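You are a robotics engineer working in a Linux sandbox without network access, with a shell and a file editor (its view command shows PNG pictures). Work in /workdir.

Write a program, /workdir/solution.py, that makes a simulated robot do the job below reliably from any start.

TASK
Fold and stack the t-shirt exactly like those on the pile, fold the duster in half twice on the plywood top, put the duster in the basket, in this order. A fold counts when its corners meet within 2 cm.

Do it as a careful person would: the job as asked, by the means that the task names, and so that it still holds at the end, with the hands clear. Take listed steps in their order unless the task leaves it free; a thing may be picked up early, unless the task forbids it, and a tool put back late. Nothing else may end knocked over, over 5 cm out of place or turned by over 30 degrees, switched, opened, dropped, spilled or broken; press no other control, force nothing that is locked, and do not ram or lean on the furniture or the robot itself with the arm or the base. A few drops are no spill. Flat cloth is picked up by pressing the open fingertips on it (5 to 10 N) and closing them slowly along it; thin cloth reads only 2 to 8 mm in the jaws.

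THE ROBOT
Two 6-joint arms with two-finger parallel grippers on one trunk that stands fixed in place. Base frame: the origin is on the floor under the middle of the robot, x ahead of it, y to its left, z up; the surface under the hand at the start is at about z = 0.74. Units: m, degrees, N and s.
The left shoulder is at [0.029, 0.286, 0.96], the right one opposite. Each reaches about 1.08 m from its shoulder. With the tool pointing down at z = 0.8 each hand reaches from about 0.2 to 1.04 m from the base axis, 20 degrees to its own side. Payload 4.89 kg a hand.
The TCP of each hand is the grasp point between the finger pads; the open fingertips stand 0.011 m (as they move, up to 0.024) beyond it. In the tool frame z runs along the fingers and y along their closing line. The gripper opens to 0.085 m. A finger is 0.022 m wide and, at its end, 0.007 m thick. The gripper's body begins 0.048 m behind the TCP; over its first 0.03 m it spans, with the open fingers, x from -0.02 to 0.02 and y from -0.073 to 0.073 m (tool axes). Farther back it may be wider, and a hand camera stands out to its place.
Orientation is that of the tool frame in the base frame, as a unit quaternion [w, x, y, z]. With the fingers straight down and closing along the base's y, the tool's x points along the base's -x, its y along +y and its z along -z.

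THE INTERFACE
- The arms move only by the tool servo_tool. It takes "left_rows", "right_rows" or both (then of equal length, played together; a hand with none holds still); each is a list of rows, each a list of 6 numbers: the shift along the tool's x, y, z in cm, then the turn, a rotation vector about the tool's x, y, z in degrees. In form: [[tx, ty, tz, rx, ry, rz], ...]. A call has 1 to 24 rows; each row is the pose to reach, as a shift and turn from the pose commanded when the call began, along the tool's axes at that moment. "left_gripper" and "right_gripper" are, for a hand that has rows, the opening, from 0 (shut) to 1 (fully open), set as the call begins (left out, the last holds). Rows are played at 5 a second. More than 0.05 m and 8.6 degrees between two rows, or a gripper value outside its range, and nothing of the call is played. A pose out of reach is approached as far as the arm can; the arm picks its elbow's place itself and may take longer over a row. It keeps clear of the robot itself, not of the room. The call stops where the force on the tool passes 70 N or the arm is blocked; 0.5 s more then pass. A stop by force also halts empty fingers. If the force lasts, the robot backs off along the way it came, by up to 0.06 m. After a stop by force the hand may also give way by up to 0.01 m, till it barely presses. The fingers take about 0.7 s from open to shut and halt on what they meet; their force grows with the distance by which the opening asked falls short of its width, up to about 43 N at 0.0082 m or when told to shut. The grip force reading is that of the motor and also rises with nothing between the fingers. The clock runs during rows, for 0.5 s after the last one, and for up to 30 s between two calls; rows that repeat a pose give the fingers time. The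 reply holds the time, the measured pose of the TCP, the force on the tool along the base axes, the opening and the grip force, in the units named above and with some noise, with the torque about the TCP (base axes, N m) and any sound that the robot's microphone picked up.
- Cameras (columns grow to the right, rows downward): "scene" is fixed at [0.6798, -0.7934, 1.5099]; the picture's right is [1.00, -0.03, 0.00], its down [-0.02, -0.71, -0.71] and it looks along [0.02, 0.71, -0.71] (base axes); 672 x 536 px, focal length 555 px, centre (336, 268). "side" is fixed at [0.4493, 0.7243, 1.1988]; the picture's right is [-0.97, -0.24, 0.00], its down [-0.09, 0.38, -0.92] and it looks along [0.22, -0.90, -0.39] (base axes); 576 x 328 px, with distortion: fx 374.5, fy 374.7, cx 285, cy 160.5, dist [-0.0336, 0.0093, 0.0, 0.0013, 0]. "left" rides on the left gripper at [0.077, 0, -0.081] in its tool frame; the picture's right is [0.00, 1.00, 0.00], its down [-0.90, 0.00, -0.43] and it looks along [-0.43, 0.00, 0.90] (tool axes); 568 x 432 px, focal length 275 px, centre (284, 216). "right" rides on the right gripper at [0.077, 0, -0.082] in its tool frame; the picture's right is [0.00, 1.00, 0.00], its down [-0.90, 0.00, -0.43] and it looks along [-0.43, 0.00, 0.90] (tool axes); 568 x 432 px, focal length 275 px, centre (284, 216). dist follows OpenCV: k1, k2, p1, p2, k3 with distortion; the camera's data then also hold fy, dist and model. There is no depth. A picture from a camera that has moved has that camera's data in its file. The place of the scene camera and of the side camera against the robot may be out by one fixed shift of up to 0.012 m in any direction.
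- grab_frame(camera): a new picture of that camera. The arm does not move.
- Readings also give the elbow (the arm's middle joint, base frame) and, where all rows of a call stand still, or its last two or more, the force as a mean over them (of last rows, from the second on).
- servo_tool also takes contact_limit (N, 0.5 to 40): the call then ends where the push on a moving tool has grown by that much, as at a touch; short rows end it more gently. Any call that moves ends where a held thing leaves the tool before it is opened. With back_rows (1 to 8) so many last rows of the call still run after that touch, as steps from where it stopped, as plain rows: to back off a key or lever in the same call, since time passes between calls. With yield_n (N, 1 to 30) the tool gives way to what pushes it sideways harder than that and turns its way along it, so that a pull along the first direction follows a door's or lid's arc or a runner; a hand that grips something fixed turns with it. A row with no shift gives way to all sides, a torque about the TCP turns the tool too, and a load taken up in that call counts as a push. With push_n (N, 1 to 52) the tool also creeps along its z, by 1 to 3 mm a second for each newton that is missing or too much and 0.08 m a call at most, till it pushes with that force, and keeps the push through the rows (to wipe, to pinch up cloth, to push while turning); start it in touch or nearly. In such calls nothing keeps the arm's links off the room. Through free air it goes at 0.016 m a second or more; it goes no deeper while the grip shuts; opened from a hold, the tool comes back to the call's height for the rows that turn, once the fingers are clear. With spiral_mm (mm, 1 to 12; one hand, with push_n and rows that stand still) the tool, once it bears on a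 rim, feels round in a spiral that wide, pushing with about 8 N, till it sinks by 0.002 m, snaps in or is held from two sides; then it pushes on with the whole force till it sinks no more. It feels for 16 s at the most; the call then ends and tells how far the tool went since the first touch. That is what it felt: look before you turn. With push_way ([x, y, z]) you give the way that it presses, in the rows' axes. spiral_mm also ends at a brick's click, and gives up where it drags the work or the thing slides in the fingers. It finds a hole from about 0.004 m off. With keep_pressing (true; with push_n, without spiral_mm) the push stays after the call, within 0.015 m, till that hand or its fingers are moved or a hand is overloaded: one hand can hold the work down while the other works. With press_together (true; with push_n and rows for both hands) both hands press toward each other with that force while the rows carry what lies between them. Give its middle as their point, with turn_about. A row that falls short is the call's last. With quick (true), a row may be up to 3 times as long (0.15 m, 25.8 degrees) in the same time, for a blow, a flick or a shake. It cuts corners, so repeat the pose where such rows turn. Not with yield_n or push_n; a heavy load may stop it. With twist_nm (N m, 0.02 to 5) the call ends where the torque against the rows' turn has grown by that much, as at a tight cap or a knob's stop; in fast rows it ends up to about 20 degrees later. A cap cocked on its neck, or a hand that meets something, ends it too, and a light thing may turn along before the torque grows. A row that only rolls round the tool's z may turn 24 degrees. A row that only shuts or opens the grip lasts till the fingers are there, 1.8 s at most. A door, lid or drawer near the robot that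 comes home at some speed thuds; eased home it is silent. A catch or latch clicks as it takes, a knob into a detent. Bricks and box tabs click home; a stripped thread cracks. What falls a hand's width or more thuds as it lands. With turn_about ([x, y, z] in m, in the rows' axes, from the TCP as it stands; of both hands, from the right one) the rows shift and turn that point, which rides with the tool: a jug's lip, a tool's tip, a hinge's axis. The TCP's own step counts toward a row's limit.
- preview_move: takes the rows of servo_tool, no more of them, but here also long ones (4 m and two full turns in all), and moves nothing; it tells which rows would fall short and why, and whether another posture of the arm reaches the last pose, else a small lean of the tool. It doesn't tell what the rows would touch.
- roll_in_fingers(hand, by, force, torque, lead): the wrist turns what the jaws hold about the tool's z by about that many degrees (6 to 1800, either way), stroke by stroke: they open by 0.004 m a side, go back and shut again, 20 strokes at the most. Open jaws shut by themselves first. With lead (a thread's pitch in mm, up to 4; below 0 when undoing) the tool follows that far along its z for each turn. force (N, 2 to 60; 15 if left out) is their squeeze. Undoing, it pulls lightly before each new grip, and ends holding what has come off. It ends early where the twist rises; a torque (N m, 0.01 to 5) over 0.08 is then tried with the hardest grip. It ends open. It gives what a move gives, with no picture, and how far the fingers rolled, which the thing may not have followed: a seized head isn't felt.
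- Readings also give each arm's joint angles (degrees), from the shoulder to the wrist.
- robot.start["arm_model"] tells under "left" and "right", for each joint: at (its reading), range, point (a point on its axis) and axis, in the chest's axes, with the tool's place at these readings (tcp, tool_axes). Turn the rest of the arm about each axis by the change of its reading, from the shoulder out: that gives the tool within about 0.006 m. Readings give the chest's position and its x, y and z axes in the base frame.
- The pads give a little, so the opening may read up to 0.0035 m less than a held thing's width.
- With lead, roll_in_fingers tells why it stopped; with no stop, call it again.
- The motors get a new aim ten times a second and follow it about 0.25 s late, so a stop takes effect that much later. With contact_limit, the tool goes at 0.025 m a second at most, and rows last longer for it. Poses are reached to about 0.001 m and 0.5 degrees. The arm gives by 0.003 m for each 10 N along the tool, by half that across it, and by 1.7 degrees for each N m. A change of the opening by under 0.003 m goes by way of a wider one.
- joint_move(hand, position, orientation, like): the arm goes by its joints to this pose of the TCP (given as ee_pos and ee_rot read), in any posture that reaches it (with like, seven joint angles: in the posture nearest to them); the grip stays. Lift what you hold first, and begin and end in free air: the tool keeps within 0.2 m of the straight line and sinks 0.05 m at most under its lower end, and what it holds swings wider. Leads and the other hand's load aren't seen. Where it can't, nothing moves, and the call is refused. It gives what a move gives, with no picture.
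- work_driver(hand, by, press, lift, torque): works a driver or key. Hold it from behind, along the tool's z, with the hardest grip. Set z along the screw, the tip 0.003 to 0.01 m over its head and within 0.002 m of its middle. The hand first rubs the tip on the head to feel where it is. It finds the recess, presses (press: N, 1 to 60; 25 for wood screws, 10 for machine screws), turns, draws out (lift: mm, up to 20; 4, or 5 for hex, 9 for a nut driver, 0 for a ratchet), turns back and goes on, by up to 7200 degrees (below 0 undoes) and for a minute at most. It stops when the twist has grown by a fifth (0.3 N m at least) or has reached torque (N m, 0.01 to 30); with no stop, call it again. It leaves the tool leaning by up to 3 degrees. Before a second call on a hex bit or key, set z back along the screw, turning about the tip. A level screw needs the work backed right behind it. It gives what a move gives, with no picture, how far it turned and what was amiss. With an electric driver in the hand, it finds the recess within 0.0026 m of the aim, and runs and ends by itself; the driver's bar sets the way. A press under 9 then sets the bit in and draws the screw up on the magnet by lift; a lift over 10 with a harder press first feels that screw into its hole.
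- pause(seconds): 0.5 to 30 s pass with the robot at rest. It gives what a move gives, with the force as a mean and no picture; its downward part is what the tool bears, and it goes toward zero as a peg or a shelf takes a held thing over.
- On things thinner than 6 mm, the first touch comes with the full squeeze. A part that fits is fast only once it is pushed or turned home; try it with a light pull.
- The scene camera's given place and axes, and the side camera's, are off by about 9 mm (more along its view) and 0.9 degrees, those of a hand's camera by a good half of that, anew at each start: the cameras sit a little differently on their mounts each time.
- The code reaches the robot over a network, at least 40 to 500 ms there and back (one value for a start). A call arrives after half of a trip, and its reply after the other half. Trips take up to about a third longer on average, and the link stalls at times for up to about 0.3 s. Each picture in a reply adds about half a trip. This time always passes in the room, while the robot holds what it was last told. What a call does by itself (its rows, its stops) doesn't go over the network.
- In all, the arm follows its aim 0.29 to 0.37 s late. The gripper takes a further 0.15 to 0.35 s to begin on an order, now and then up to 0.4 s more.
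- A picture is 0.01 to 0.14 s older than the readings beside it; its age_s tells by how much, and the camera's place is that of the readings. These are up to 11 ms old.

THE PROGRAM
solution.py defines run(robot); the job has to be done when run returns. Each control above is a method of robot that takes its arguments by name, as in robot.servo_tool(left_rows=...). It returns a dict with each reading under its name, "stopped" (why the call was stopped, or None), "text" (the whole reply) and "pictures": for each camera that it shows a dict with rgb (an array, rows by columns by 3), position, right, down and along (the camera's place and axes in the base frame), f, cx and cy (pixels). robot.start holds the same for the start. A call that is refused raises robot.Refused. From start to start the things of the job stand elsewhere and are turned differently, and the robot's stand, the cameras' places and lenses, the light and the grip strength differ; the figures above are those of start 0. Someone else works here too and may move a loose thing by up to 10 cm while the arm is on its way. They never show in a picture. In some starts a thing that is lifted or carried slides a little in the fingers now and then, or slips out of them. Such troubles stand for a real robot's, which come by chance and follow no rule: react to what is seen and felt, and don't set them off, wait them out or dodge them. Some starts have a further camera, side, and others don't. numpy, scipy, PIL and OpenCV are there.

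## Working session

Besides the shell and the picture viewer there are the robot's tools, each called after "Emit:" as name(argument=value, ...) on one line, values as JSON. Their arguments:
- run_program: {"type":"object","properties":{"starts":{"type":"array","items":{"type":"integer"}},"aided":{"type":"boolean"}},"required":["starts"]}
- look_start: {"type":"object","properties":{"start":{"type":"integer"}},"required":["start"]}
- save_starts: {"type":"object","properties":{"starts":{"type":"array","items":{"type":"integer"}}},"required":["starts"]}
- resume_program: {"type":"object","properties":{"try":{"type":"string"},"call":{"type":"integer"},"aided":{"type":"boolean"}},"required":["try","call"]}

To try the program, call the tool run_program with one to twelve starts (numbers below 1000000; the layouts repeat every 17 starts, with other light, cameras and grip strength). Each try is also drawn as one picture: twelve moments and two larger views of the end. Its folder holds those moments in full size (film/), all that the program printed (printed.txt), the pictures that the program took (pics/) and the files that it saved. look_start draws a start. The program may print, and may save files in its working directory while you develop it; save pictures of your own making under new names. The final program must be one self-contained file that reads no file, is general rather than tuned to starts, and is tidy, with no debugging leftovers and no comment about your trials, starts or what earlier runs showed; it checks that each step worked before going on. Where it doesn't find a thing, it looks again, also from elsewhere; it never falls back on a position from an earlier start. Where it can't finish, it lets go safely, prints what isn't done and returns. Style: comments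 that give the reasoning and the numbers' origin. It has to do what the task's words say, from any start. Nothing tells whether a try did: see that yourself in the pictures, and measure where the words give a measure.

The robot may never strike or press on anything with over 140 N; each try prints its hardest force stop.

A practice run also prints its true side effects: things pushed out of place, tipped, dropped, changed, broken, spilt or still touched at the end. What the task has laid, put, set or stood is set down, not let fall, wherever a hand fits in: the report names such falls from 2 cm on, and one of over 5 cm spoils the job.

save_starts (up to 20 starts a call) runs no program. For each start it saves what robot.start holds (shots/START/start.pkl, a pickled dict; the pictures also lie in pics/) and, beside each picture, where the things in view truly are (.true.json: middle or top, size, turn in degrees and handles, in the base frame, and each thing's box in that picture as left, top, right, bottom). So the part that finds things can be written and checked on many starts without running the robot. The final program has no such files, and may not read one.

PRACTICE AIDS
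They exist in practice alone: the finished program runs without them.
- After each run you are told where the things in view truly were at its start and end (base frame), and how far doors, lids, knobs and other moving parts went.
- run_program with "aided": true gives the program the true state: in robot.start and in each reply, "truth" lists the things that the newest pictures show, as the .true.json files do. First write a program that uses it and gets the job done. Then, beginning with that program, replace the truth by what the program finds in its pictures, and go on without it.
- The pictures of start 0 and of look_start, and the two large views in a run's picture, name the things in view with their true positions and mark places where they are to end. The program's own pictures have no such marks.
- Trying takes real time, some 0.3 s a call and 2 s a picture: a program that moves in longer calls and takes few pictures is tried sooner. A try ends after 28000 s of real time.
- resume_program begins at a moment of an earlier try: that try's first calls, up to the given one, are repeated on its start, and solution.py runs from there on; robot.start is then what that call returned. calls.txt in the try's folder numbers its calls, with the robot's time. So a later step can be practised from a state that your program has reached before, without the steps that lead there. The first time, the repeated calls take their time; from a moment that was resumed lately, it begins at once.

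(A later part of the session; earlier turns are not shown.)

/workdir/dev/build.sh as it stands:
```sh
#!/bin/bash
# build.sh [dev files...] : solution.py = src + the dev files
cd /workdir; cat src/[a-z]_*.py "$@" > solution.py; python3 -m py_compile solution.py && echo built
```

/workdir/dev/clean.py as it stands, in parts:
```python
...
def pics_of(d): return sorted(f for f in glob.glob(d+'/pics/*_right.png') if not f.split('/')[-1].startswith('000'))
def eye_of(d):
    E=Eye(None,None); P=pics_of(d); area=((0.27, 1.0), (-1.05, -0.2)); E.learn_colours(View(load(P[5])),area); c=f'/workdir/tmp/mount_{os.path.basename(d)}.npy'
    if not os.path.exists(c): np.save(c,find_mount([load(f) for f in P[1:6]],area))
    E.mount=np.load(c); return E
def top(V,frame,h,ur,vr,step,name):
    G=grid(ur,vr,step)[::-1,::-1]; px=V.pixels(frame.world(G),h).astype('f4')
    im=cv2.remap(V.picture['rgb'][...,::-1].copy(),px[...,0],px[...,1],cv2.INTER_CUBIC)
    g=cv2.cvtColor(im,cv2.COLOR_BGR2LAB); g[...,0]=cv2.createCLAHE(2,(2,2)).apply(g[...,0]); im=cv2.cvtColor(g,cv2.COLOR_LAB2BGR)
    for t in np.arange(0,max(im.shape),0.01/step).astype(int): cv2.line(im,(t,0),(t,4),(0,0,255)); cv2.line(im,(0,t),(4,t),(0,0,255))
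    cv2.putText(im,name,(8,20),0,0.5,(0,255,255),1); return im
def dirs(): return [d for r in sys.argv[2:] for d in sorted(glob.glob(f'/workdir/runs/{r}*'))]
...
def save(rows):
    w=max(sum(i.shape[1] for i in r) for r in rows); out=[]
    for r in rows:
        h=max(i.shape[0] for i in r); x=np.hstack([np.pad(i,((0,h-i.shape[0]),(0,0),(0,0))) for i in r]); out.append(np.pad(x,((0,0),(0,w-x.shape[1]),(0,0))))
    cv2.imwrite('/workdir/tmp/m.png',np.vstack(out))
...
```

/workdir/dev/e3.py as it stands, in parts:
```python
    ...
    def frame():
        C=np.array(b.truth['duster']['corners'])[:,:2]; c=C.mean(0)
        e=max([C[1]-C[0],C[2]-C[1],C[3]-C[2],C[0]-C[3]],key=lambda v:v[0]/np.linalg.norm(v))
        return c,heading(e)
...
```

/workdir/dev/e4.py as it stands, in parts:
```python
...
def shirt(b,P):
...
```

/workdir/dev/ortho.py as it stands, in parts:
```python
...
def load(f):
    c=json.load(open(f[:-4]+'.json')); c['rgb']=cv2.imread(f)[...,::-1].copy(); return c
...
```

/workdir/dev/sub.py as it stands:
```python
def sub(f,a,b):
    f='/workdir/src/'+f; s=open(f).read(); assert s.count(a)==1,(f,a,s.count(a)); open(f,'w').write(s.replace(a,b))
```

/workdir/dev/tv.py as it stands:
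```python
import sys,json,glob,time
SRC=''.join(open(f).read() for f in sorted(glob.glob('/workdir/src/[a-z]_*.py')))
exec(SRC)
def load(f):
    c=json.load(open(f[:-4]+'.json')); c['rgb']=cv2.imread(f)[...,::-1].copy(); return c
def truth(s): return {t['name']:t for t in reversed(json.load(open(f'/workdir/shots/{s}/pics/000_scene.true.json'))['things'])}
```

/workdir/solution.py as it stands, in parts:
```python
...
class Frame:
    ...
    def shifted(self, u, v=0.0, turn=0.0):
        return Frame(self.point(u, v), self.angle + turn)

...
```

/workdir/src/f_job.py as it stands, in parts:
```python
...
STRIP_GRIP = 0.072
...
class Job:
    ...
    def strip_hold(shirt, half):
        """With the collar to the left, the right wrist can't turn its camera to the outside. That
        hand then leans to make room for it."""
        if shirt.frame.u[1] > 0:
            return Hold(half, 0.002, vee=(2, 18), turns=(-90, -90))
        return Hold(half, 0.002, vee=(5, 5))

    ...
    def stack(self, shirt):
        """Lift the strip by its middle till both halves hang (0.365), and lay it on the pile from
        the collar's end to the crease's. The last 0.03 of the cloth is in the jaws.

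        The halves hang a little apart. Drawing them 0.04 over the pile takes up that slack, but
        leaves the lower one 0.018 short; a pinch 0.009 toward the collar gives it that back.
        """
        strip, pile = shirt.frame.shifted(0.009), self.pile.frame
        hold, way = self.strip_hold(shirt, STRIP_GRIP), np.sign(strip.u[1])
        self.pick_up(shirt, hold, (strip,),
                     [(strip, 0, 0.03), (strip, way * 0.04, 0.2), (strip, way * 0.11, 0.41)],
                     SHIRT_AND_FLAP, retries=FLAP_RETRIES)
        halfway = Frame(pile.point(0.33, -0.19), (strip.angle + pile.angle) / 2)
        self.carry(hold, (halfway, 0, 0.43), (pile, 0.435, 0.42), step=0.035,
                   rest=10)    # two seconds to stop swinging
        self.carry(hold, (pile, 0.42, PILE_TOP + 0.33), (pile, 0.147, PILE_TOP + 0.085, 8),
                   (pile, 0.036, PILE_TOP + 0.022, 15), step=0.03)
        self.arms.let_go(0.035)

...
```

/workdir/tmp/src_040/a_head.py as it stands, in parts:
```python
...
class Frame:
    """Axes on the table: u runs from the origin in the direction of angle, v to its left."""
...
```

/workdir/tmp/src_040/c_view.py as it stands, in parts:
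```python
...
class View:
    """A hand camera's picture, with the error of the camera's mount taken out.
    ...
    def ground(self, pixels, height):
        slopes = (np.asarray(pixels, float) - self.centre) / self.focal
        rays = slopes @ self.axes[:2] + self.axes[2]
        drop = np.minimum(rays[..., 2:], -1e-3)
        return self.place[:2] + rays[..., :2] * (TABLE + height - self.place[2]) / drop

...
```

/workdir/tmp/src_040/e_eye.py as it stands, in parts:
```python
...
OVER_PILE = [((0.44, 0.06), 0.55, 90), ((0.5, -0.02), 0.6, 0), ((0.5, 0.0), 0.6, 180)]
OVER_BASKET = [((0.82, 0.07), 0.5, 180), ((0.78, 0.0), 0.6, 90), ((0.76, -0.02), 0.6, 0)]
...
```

```bash
cd /workdir; cat > dev/hem.py <<'E'
import sys; sys.argv=[sys.argv[0],'x']+sys.argv[1:]
exec(open('/workdir/dev/clean.py').read())
rows=[]
for d in dirs():
    E=eye_of(d); A=[];B=[]; P=pics_of(d)
    for f in P[6:]:
        V=View(load(f),E.mount); aim=V.ground(V.centre+[0,-V.focal*np.tan(np.radians(15.5))],0)
        if np.linalg.norm(aim-OVER_PILE[0][0])<0.03: A.append((f,V))
        if np.linalg.norm(aim-OVER_BASKET[0][0])<0.03 and V.place[2]>1.2: B.append((f,V))
    L=(P[-1],View(load(P[-1]),E.mount))
    rows.append([top(V,Frame((0.25,0.09),0.8),0.05,(0.27,0.39),(-0.19,0.19),0.00062,f"{d[-3:]}/{f.split('/')[-1][:3]} {np.round(V.place,2)}") for f,V in (A[-1],B[-1],L)])
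save(rows)
E
python3 dev/hem.py 040_start859 040_start861 040_start864 042; cp tmp/m.png tmp/m1.png; python3 dev/hem.py 040_start705 041; cp tmp/m.png tmp/m2.png
python3 - <<'E'
import glob,cv2,numpy as np
rows=[]
for s in (715,719,729):
    P=sorted(glob.glob(f'/workdir/runs/039_start{s}/pics/*.png'))[4:]
    i=[k for k,f in enumerate(P) if 'scene' in f][0]
    L=[f for f in P[i:i+10] if 'left' in f]; R=[f for f in P[i:i+10] if 'right' in f][0]; S=[f for f in P[i:i+2] if 'side' in f]
    rows.append(np.hstack([cv2.resize(cv2.imread(f),(480,380)) for f in (P[i],(S or [P[i]])[0],L[-1],R)]))
cv2.imwrite('/workdir/tmp/m3.png',np.vstack(rows))
E
```

```text
(no output)
```

View /workdir/tmp/m1.png

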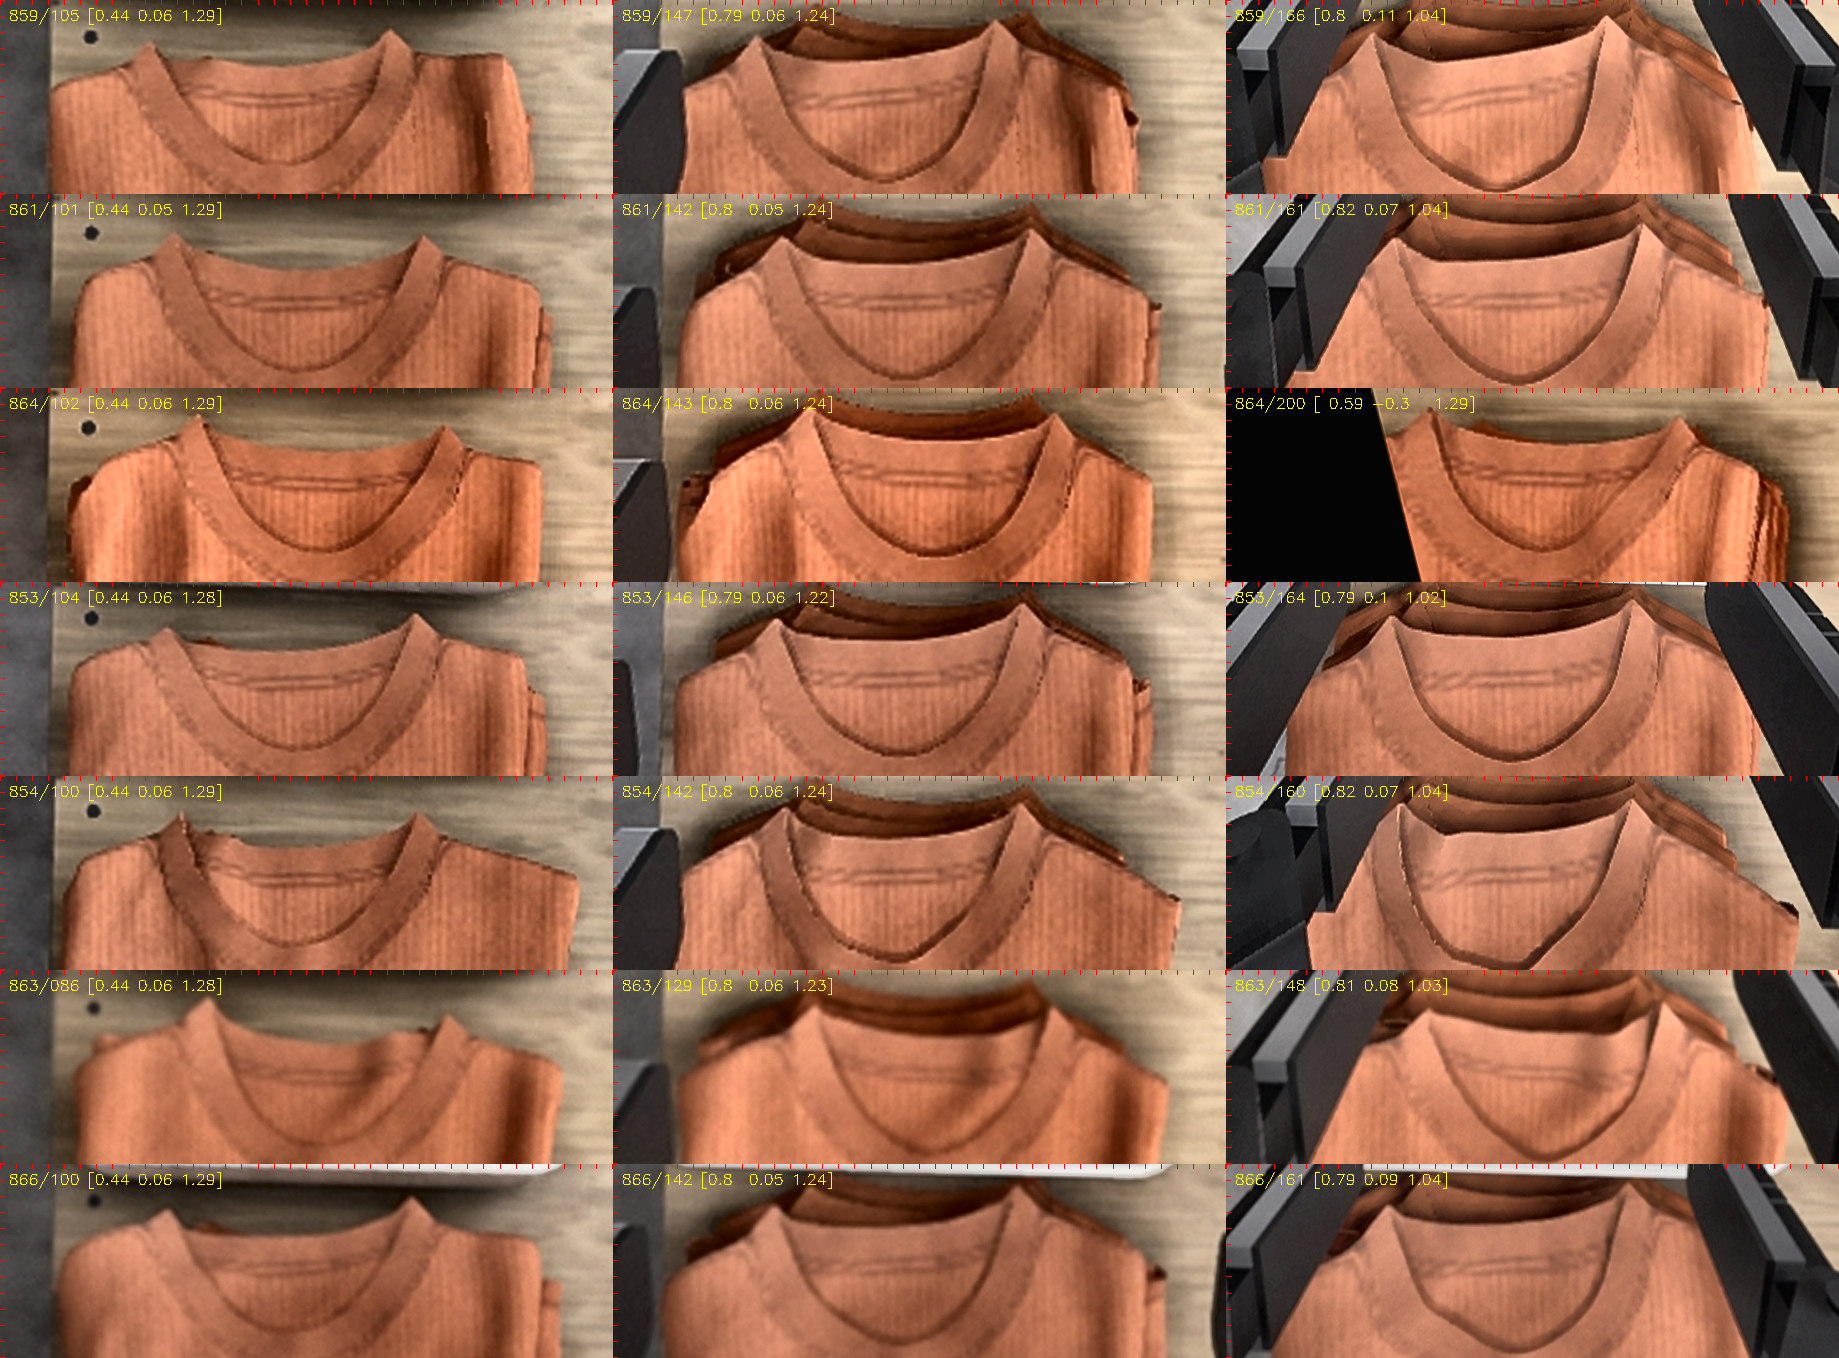

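View /workdir/tmp/m2.png

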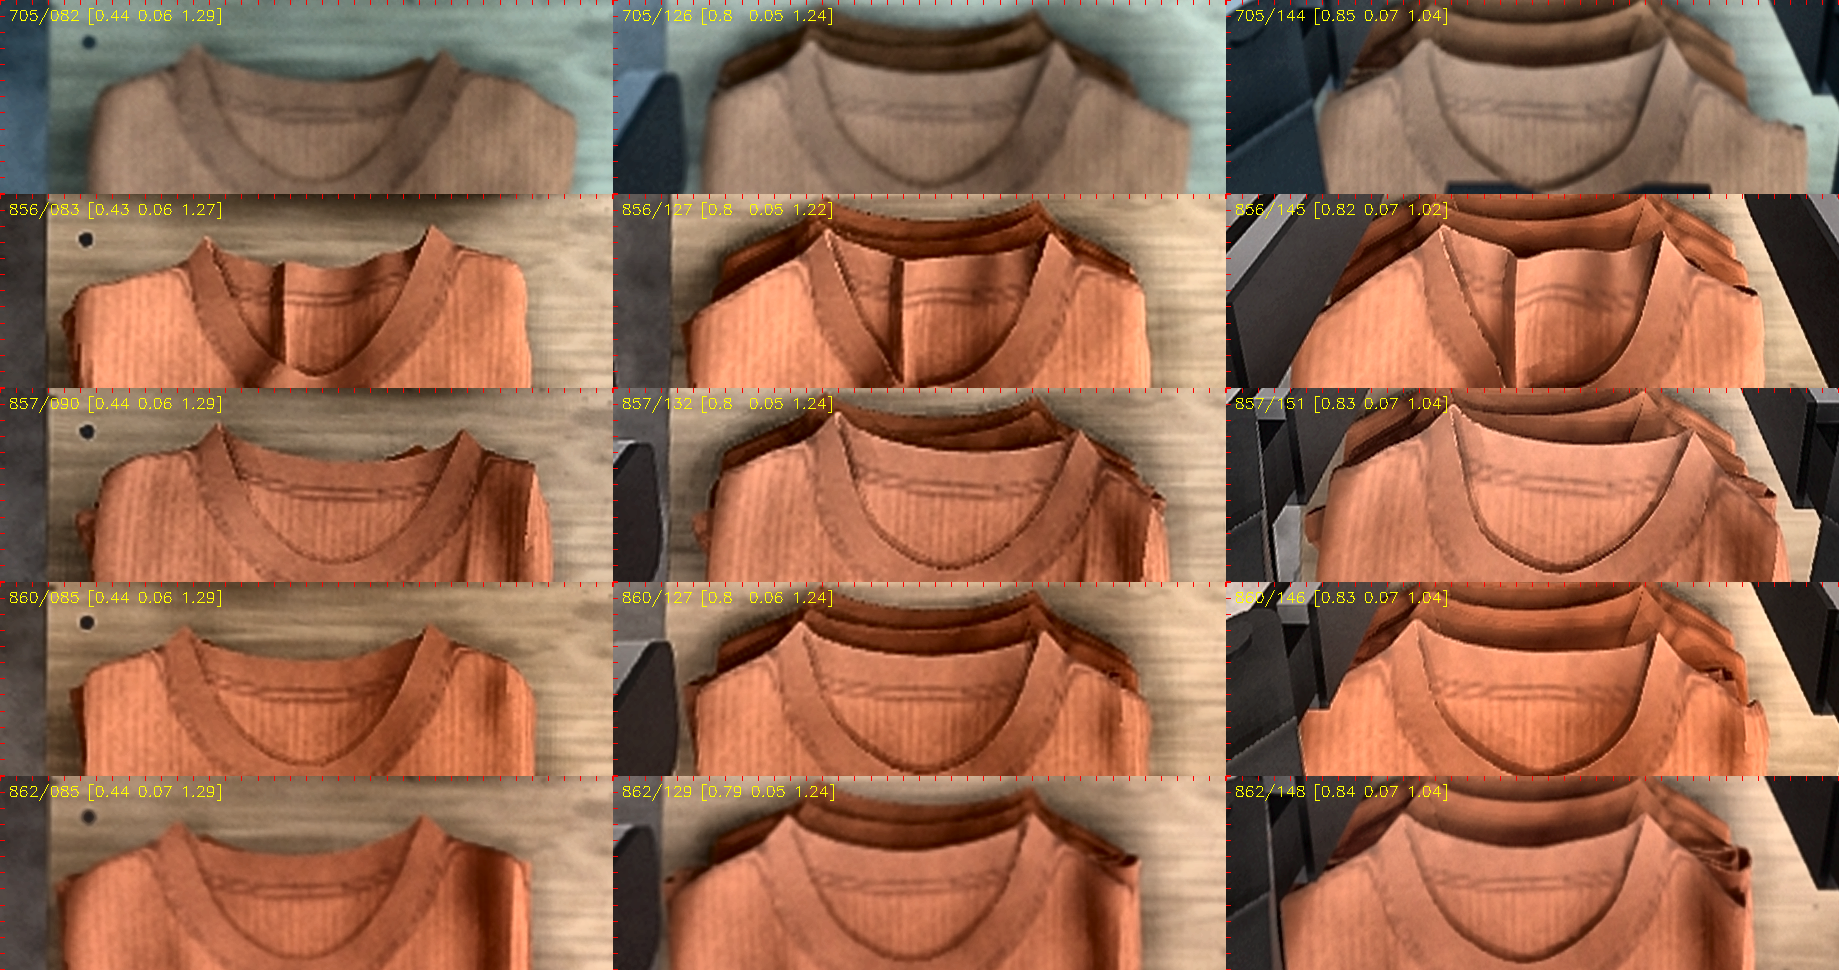

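View /workdir/tmp/m3.png

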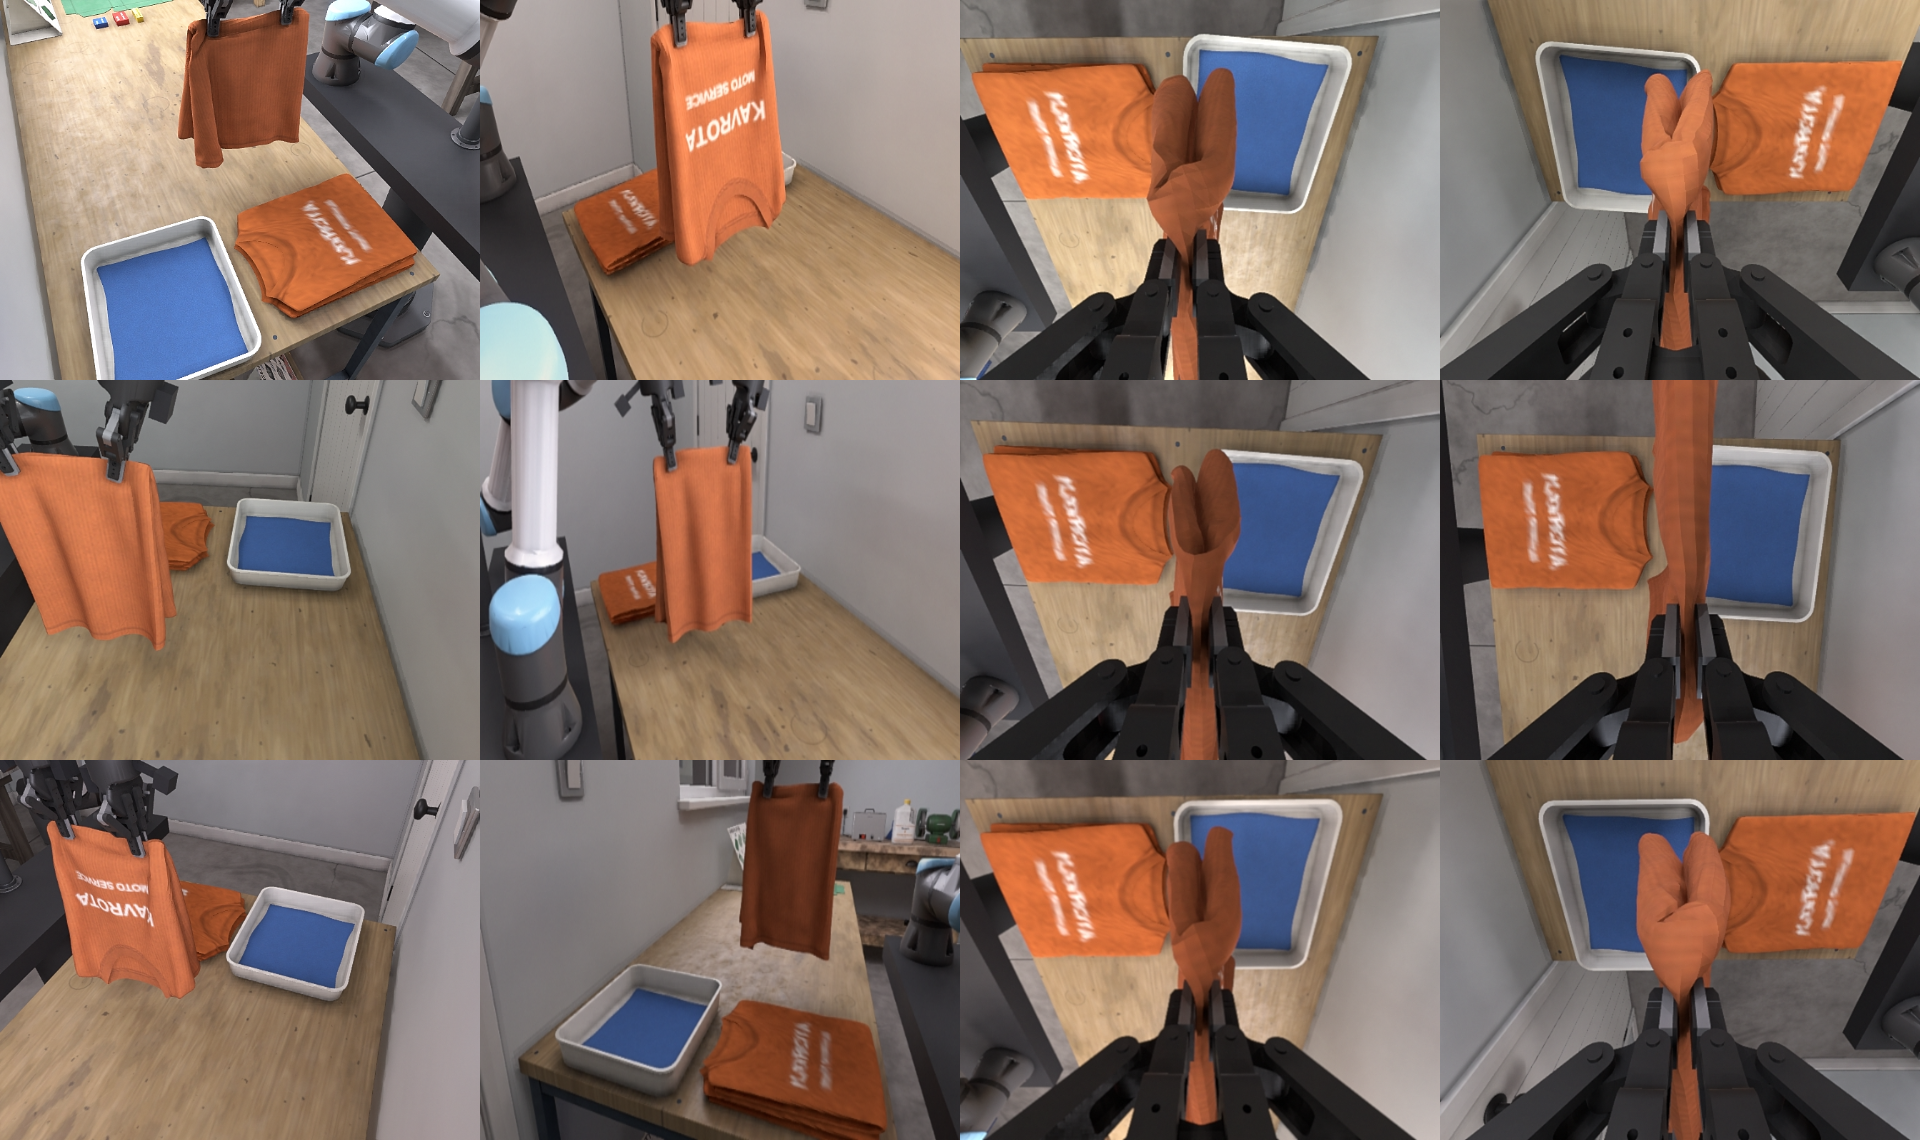

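```bash
cd /workdir; cp -r src tmp/src_042; python3 - <<'E'
exec(open('/workdir/dev/sub.py').read())
sub('f_job.py','''        leaves the lower one 0.018 short; a pinch 0.009 toward the collar gives it that back.
        """
        strip, pile = shirt.frame.shifted(0.009), self.pile.frame
        hold, way = self.strip_hold(shirt, STRIP_GRIP), np.sign(strip.u[1])
''','''        leaves the lower one short: by 0.029 on the side that was folded first, by 0.015 on the
        other. A pinch 0.011 toward the collar and 1.5 degrees askew gives it that back.
        """
        hold, way = self.strip_hold(shirt, STRIP_GRIP), np.sign(shirt.frame.u[1])
        strip, pile = shirt.frame.shifted(0.011, turn=-1.5 * way), self.pile.frame
''')
E
dev/build.sh; awk 'length>100' solution.py; python3 dev/m7.py 0 2>&1 | grep -E "range|short|Done|Stopped|time"; python3 dev/m7.py 1 2>&1 | grep -E "range|short|Done|Stopped|time"
```

```text
built
Done: fold and stack the t-shirt
Done: fold the duster twice
Done: put the duster in the basket
time 243 calls 91
      !! range right: [-12.   6.   0. 156. 167.  89. -11.] [49, 72, 0, 27, 96, 86, -131.0] [-12, 6, 0, 156, 167, 89, -11.0]
      !! range right: [-12.   9.   0. 156. 170.  89. -11.] [49, 73, 0, 28, 97, 86, -131.0] [-12, 9, 0, 156, 170, 89, -11.0]
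      !! range right: [-12.   9.   0. 156. 170.  89. -11.] [49, 73, 0, 28, 97, 86, -131.0] [-12, 9, 0, 156, 170, 89, -11.0]
      !! range right: [-12.   9.   0. 156. 170.  89. -11.] [49, 73, 0, 28, 97, 86, -131.0] [-12, 9, 0, 156, 170, 89, -11.0]
      !! range right: [-12.   0.   0. 155. 160.  89. -11.] [49, 71, 0, 27, 96, 87, -131.0] [-12, 0, 0, 155, 160, 89, -11.0]
      !! range left: [ 27.  -3.   0. 156. 169.  92. -63.] [27, -3, 0, 156, 169, 92, -63.0] [51, 16, 0, 132, 161, 98, -40.0]
      !! range left: [ 27.  -3.   0. 156. 169.  92. -63.] [27, -3, 0, 156, 169, 92, -63.0] [51, 16, 0, 132, 161, 98, -40.0]
      !! range left: [ 28.  -8.   0. 156. 164.  93. -62.] [28, -30, 0, 146, 132, 93, -62.0] [52, -1, 0, 126, 139, 99, -39.0]
Done: fold and stack the t-shirt
Done: fold the duster twice
Done: put the duster in the basket
time 257 calls 100
```

Emit:
run_program(starts=[850,851,852,865])

```text
start 850: the program ran to its end; ended at 290 s after 115 calls; force stops 0; side effects: none; picture: runs/043_start850/film.png
truly, at the start (base frame, m): orange t-shirt middle [0.593, -0.445, 0.742]; duster middle [0.831, 0.083, 0.745]; plywood top top [0.63, -0.675, 0.74], turned -90.0 degrees; wash basket top [0.832, 0.081, 0.744], turned -79.0 degrees; folded orange t-shirt middle [0.433, 0.091, 0.769], turned -89.0 degrees; folded orange t-shirt middle [0.451, 0.096, 0.749], turned -91.0 degrees; basket middle [0.832, 0.081, 0.767], turned -79.0 degrees
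truly, at the end (base frame, m): orange t-shirt middle [0.42, 0.097, 0.792]; duster middle [0.82, 0.077, 0.749]; wash basket top [0.832, 0.081, 0.744], turned -79.0 degrees; basket middle [0.832, 0.081, 0.767], turned -79.0 degrees; light switch rocker middle [1.034, 0.0, 1.193], turned to 7.0 degrees (shut -7.0, open 7.0); folded orange t-shirt middle [0.433, 0.091, 0.769], turned -89.0 degrees; folded orange t-shirt middle [0.451, 0.096, 0.749], turned -91.0 degrees
truly, parts that move: light switch rocker turns from -7 (shut) to 7 (open) degrees: 7 at the start, 7 to 7 on the way, 7 at the end
Done: fold and stack the t-shirt
Done: fold the duster twice
Done: put the duster in the basket

start 851: the program ran to its end; ended at 312 s after 130 calls; force stops 0; side effects: none; picture: runs/043_start851/film.png
truly, at the start (base frame, m): orange t-shirt middle [0.595, -0.475, 0.742]; duster middle [0.802, 0.1, 0.745]; plywood top top [0.63, -0.675, 0.74], turned -90.0 degrees; wash basket top [0.803, 0.099, 0.744], turned -94.0 degrees; folded orange t-shirt middle [0.434, 0.091, 0.769], turned -89.0 degrees; basket middle [0.803, 0.099, 0.767], turned -94.0 degrees; folded orange t-shirt middle [0.451, 0.096, 0.749], turned -91.0 degrees
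truly, at the end (base frame, m): orange t-shirt middle [0.424, 0.089, 0.791]; duster middle [0.796, 0.096, 0.749]; plywood top top [0.63, -0.675, 0.74], turned -90.0 degrees; wash basket top [0.803, 0.099, 0.744], turned -94.0 degrees; basket middle [0.803, 0.099, 0.767], turned -94.0 degrees; folded orange t-shirt middle [0.433, 0.091, 0.769], turned -89.0 degrees; folded orange t-shirt middle [0.451, 0.096, 0.749], turned -91.0 degrees; light switch rocker middle [1.034, 0.0, 1.193], turned to 7.0 degrees (shut -7.0, open 7.0)
truly, parts that move: light switch rocker turns from -7 (shut) to 7 (open) degrees: 7 at the start, 7 to 7 on the way, 7 at the end
Done: fold and stack the t-shirt
Done: fold the duster twice
Done: put the duster in the basket

start 852: the program ran to its end; ended at 284 s after 114 calls; force stops 0; side effects: none; picture: runs/043_start852/film.png
truly, at the start (base frame, m): orange t-shirt middle [0.598, -0.445, 0.742]; duster middle [0.845, 0.065, 0.745]; plywood top top [0.63, -0.675, 0.74], turned -90.0 degrees; wash basket top [0.846, 0.064, 0.744], turned -86.0 degrees; folded orange t-shirt middle [0.433, 0.091, 0.769], turned -89.0 degrees; folded orange t-shirt middle [0.451, 0.096, 0.749], turned -91.0 degrees; basket middle [0.846, 0.064, 0.767], turned -86.0 degrees
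truly, at the end (base frame, m): orange t-shirt middle [0.423, 0.086, 0.792]; duster middle [0.835, 0.065, 0.749]; plywood top top [0.63, -0.675, 0.74], turned -90.0 degrees; wash basket top [0.846, 0.064, 0.744], turned -86.0 degrees; basket middle [0.846, 0.064, 0.767], turned -86.0 degrees; light switch rocker middle [1.034, 0.0, 1.193], turned to 7.0 degrees (shut -7.0, open 7.0); folded orange t-shirt middle [0.433, 0.091, 0.769], turned -89.0 degrees; folded orange t-shirt middle [0.451, 0.096, 0.749], turned -91.0 degrees
truly, parts that move: light switch rocker turns from -7 (shut) to 7 (open) degrees: 7 at the start, 7 to 7 on the way, 7 at the end
Done: fold and stack the t-shirt
Done: fold the duster twice
Done: put the duster in the basket

start 865: the program ran to its end; ended at 307 s after 133 calls; force stops 0; side effects: none; picture: runs/043_start865/film.png
truly, at the start (base frame, m): orange t-shirt middle [0.597, -0.475, 0.742]; duster middle [0.784, 0.098, 0.745]; plywood top top [0.63, -0.675, 0.74], turned -90.0 degrees; wash basket top [0.785, 0.097, 0.744], turned -90.0 degrees; folded orange t-shirt middle [0.434, 0.091, 0.769], turned -89.0 degrees; folded orange t-shirt middle [0.451, 0.096, 0.749], turned -91.0 degrees; basket middle [0.785, 0.097, 0.767], turned -90.0 degrees
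truly, at the end (base frame, m): orange t-shirt middle [0.423, 0.095, 0.792]; duster middle [0.779, 0.095, 0.749]; plywood top top [0.63, -0.675, 0.74], turned -90.0 degrees; wash basket top [0.785, 0.097, 0.744], turned -90.0 degrees; basket middle [0.785, 0.097, 0.767], turned -90.0 degrees; folded orange t-shirt middle [0.433, 0.091, 0.769], turned -89.0 degrees; folded orange t-shirt middle [0.451, 0.096, 0.749], turned -91.0 degrees; light switch rocker middle [1.034, 0.0, 1.193], turned to 7.0 degrees (shut -7.0, open 7.0)
truly, parts that move: light switch rocker turns from -7 (shut) to 7 (open) degrees: 7 at the start, 7 to 7 on the way, 7 at the end
Done: fold and stack the t-shirt
Done: fold the duster twice
Done: put the duster in the basket
```

```bash
cd /workdir; n=$(ls runs | tail -1 | cut -c1-3); echo $n; python3 dev/clean.py stack $n 2>&1 | tail; cp tmp/m.png tmp/m_stack.png; python3 dev/clean.py duster $n 2>&1 | tail; cp tmp/m.png tmp/m_duster.png; python3 dev/hem.py $n; cp tmp/m.png tmp/m1.png
```

```text
043
043_start850 [2.4, -5.5, 4.7, -3.4, 6.9, 9.0] 107: 2 | 125: 10 | 146: 10
043_start851 [-0.1, 3.8, 0.9, 4.7, 0.3, -13.2] 122: 3 | 140: 11 | 162: 16
043_start852 [0.4, 0.5, -1.3, 2.1, -6.9, -6.3] 106: 5 | 124: 13 | 145: 10
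043_start865 [0.5, -5.0, 13.1, -7.9, -5.4, -0.9] 126: 0 | 143: 14 | 164: 12
```

View /workdir/tmp/m_stack.png

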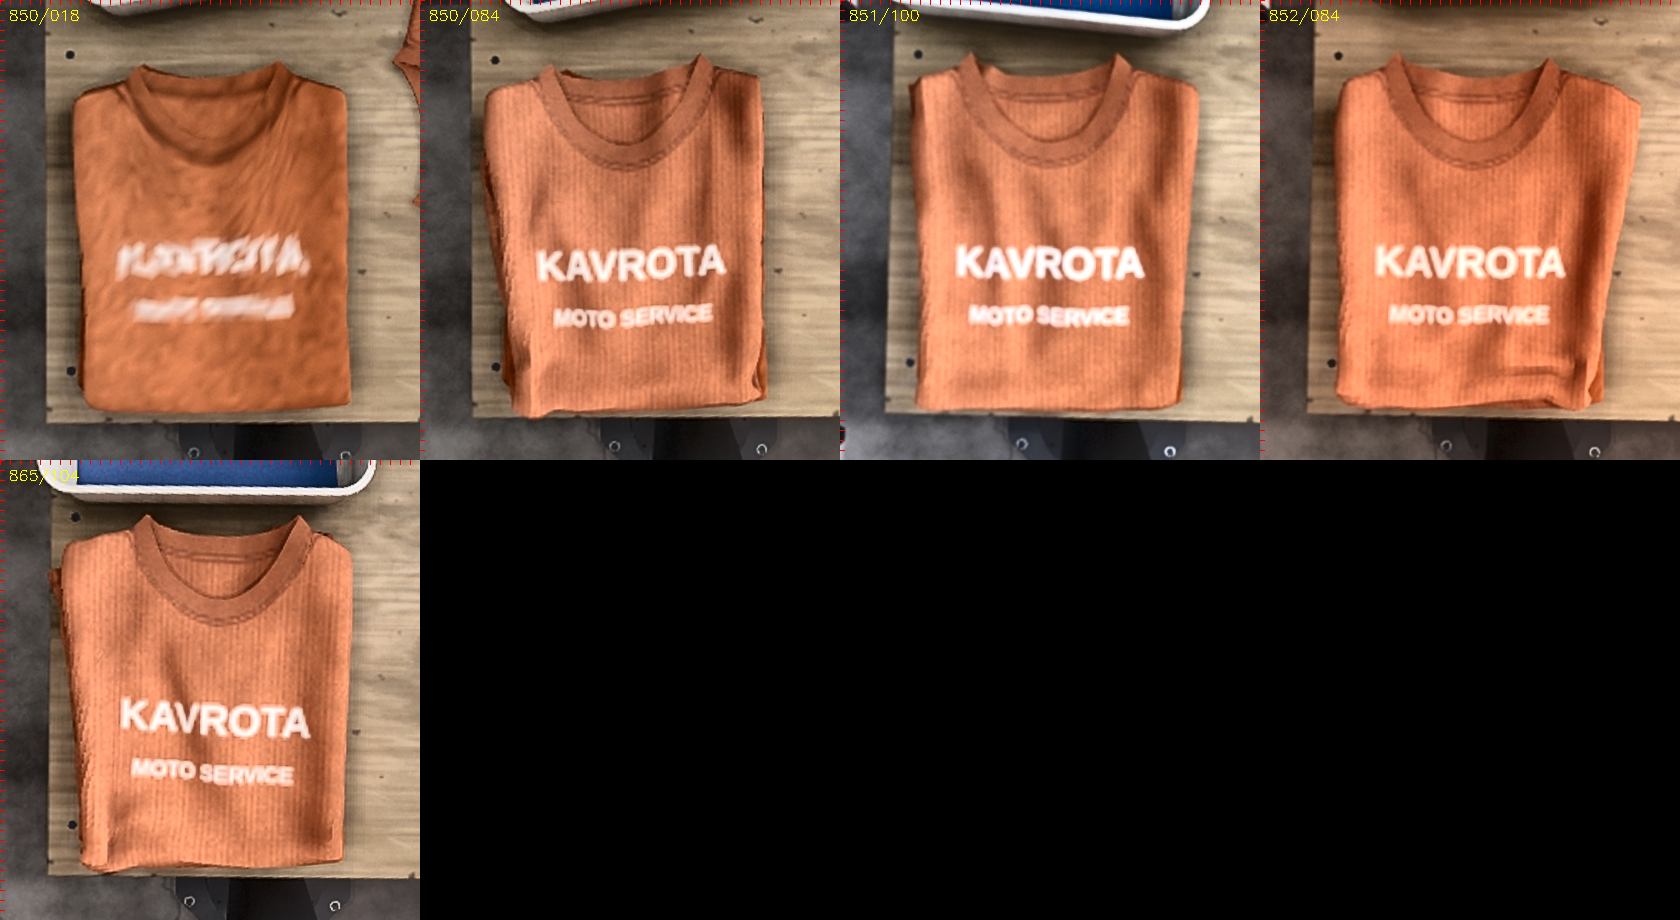

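View /workdir/tmp/m1.png

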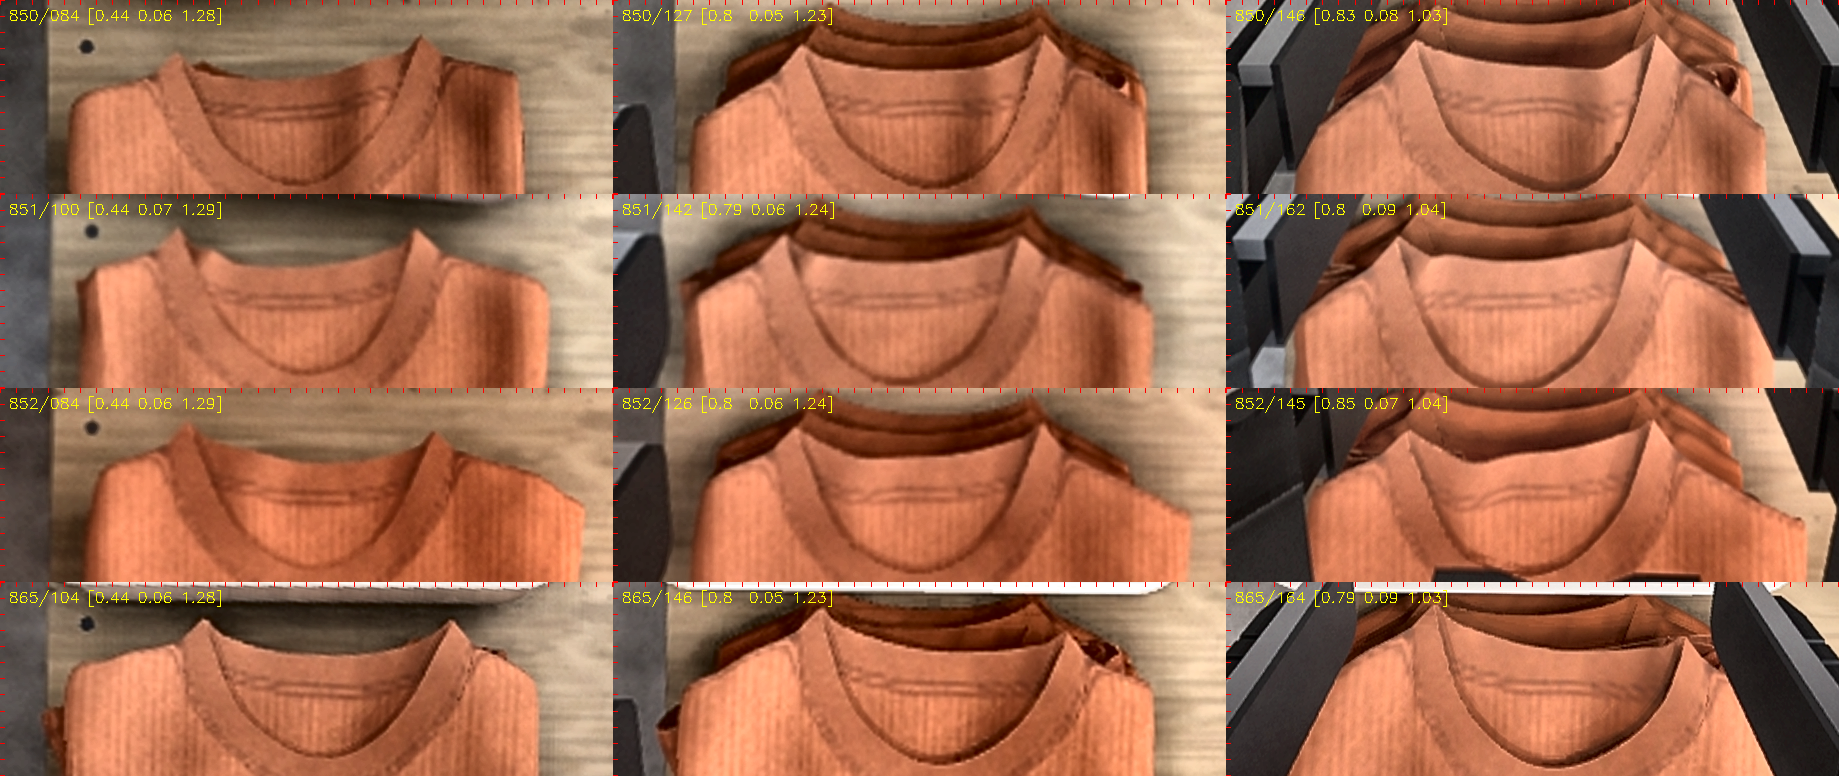

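View /workdir/tmp/m_duster.png

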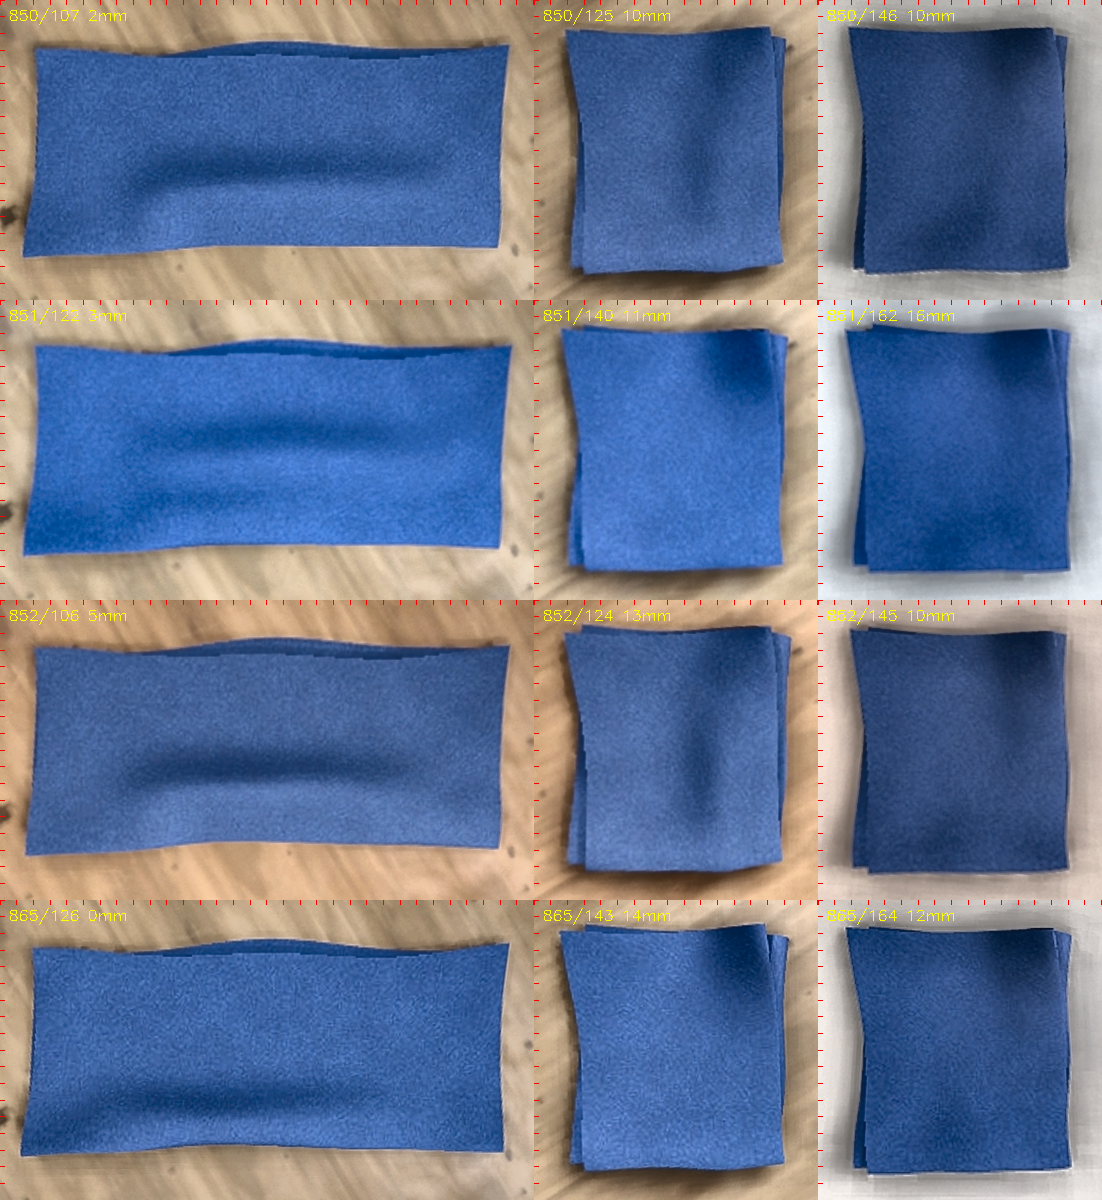

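```bash
cd /workdir; cp -r src tmp/src_043; python3 - <<'E'
exec(open('/workdir/dev/sub.py').read())
sub('f_job.py','''by 0.029 on the side that was folded first, by 0.015 on the
        other. A pinch 0.011 toward the collar and 1.5 degrees askew''','''by 0.025 on the side that was folded first, by 0.019 on the
        other. A pinch 0.011 toward the collar and 0.7 degrees askew''')
sub('f_job.py','turn=-1.5 * way','turn=-0.7 * way')
E
dev/build.sh; awk 'length>100' solution.py; grep -nE "open\(|pickle|imread|imwrite|truth" solution.py; python3 dev/m7.py 0 2>&1 | grep -E "Done|Stopped|time"
```

```text
built
Done: fold and stack the t-shirt
Done: fold the duster twice
Done: put the duster in the basket
time 243 calls 91
```

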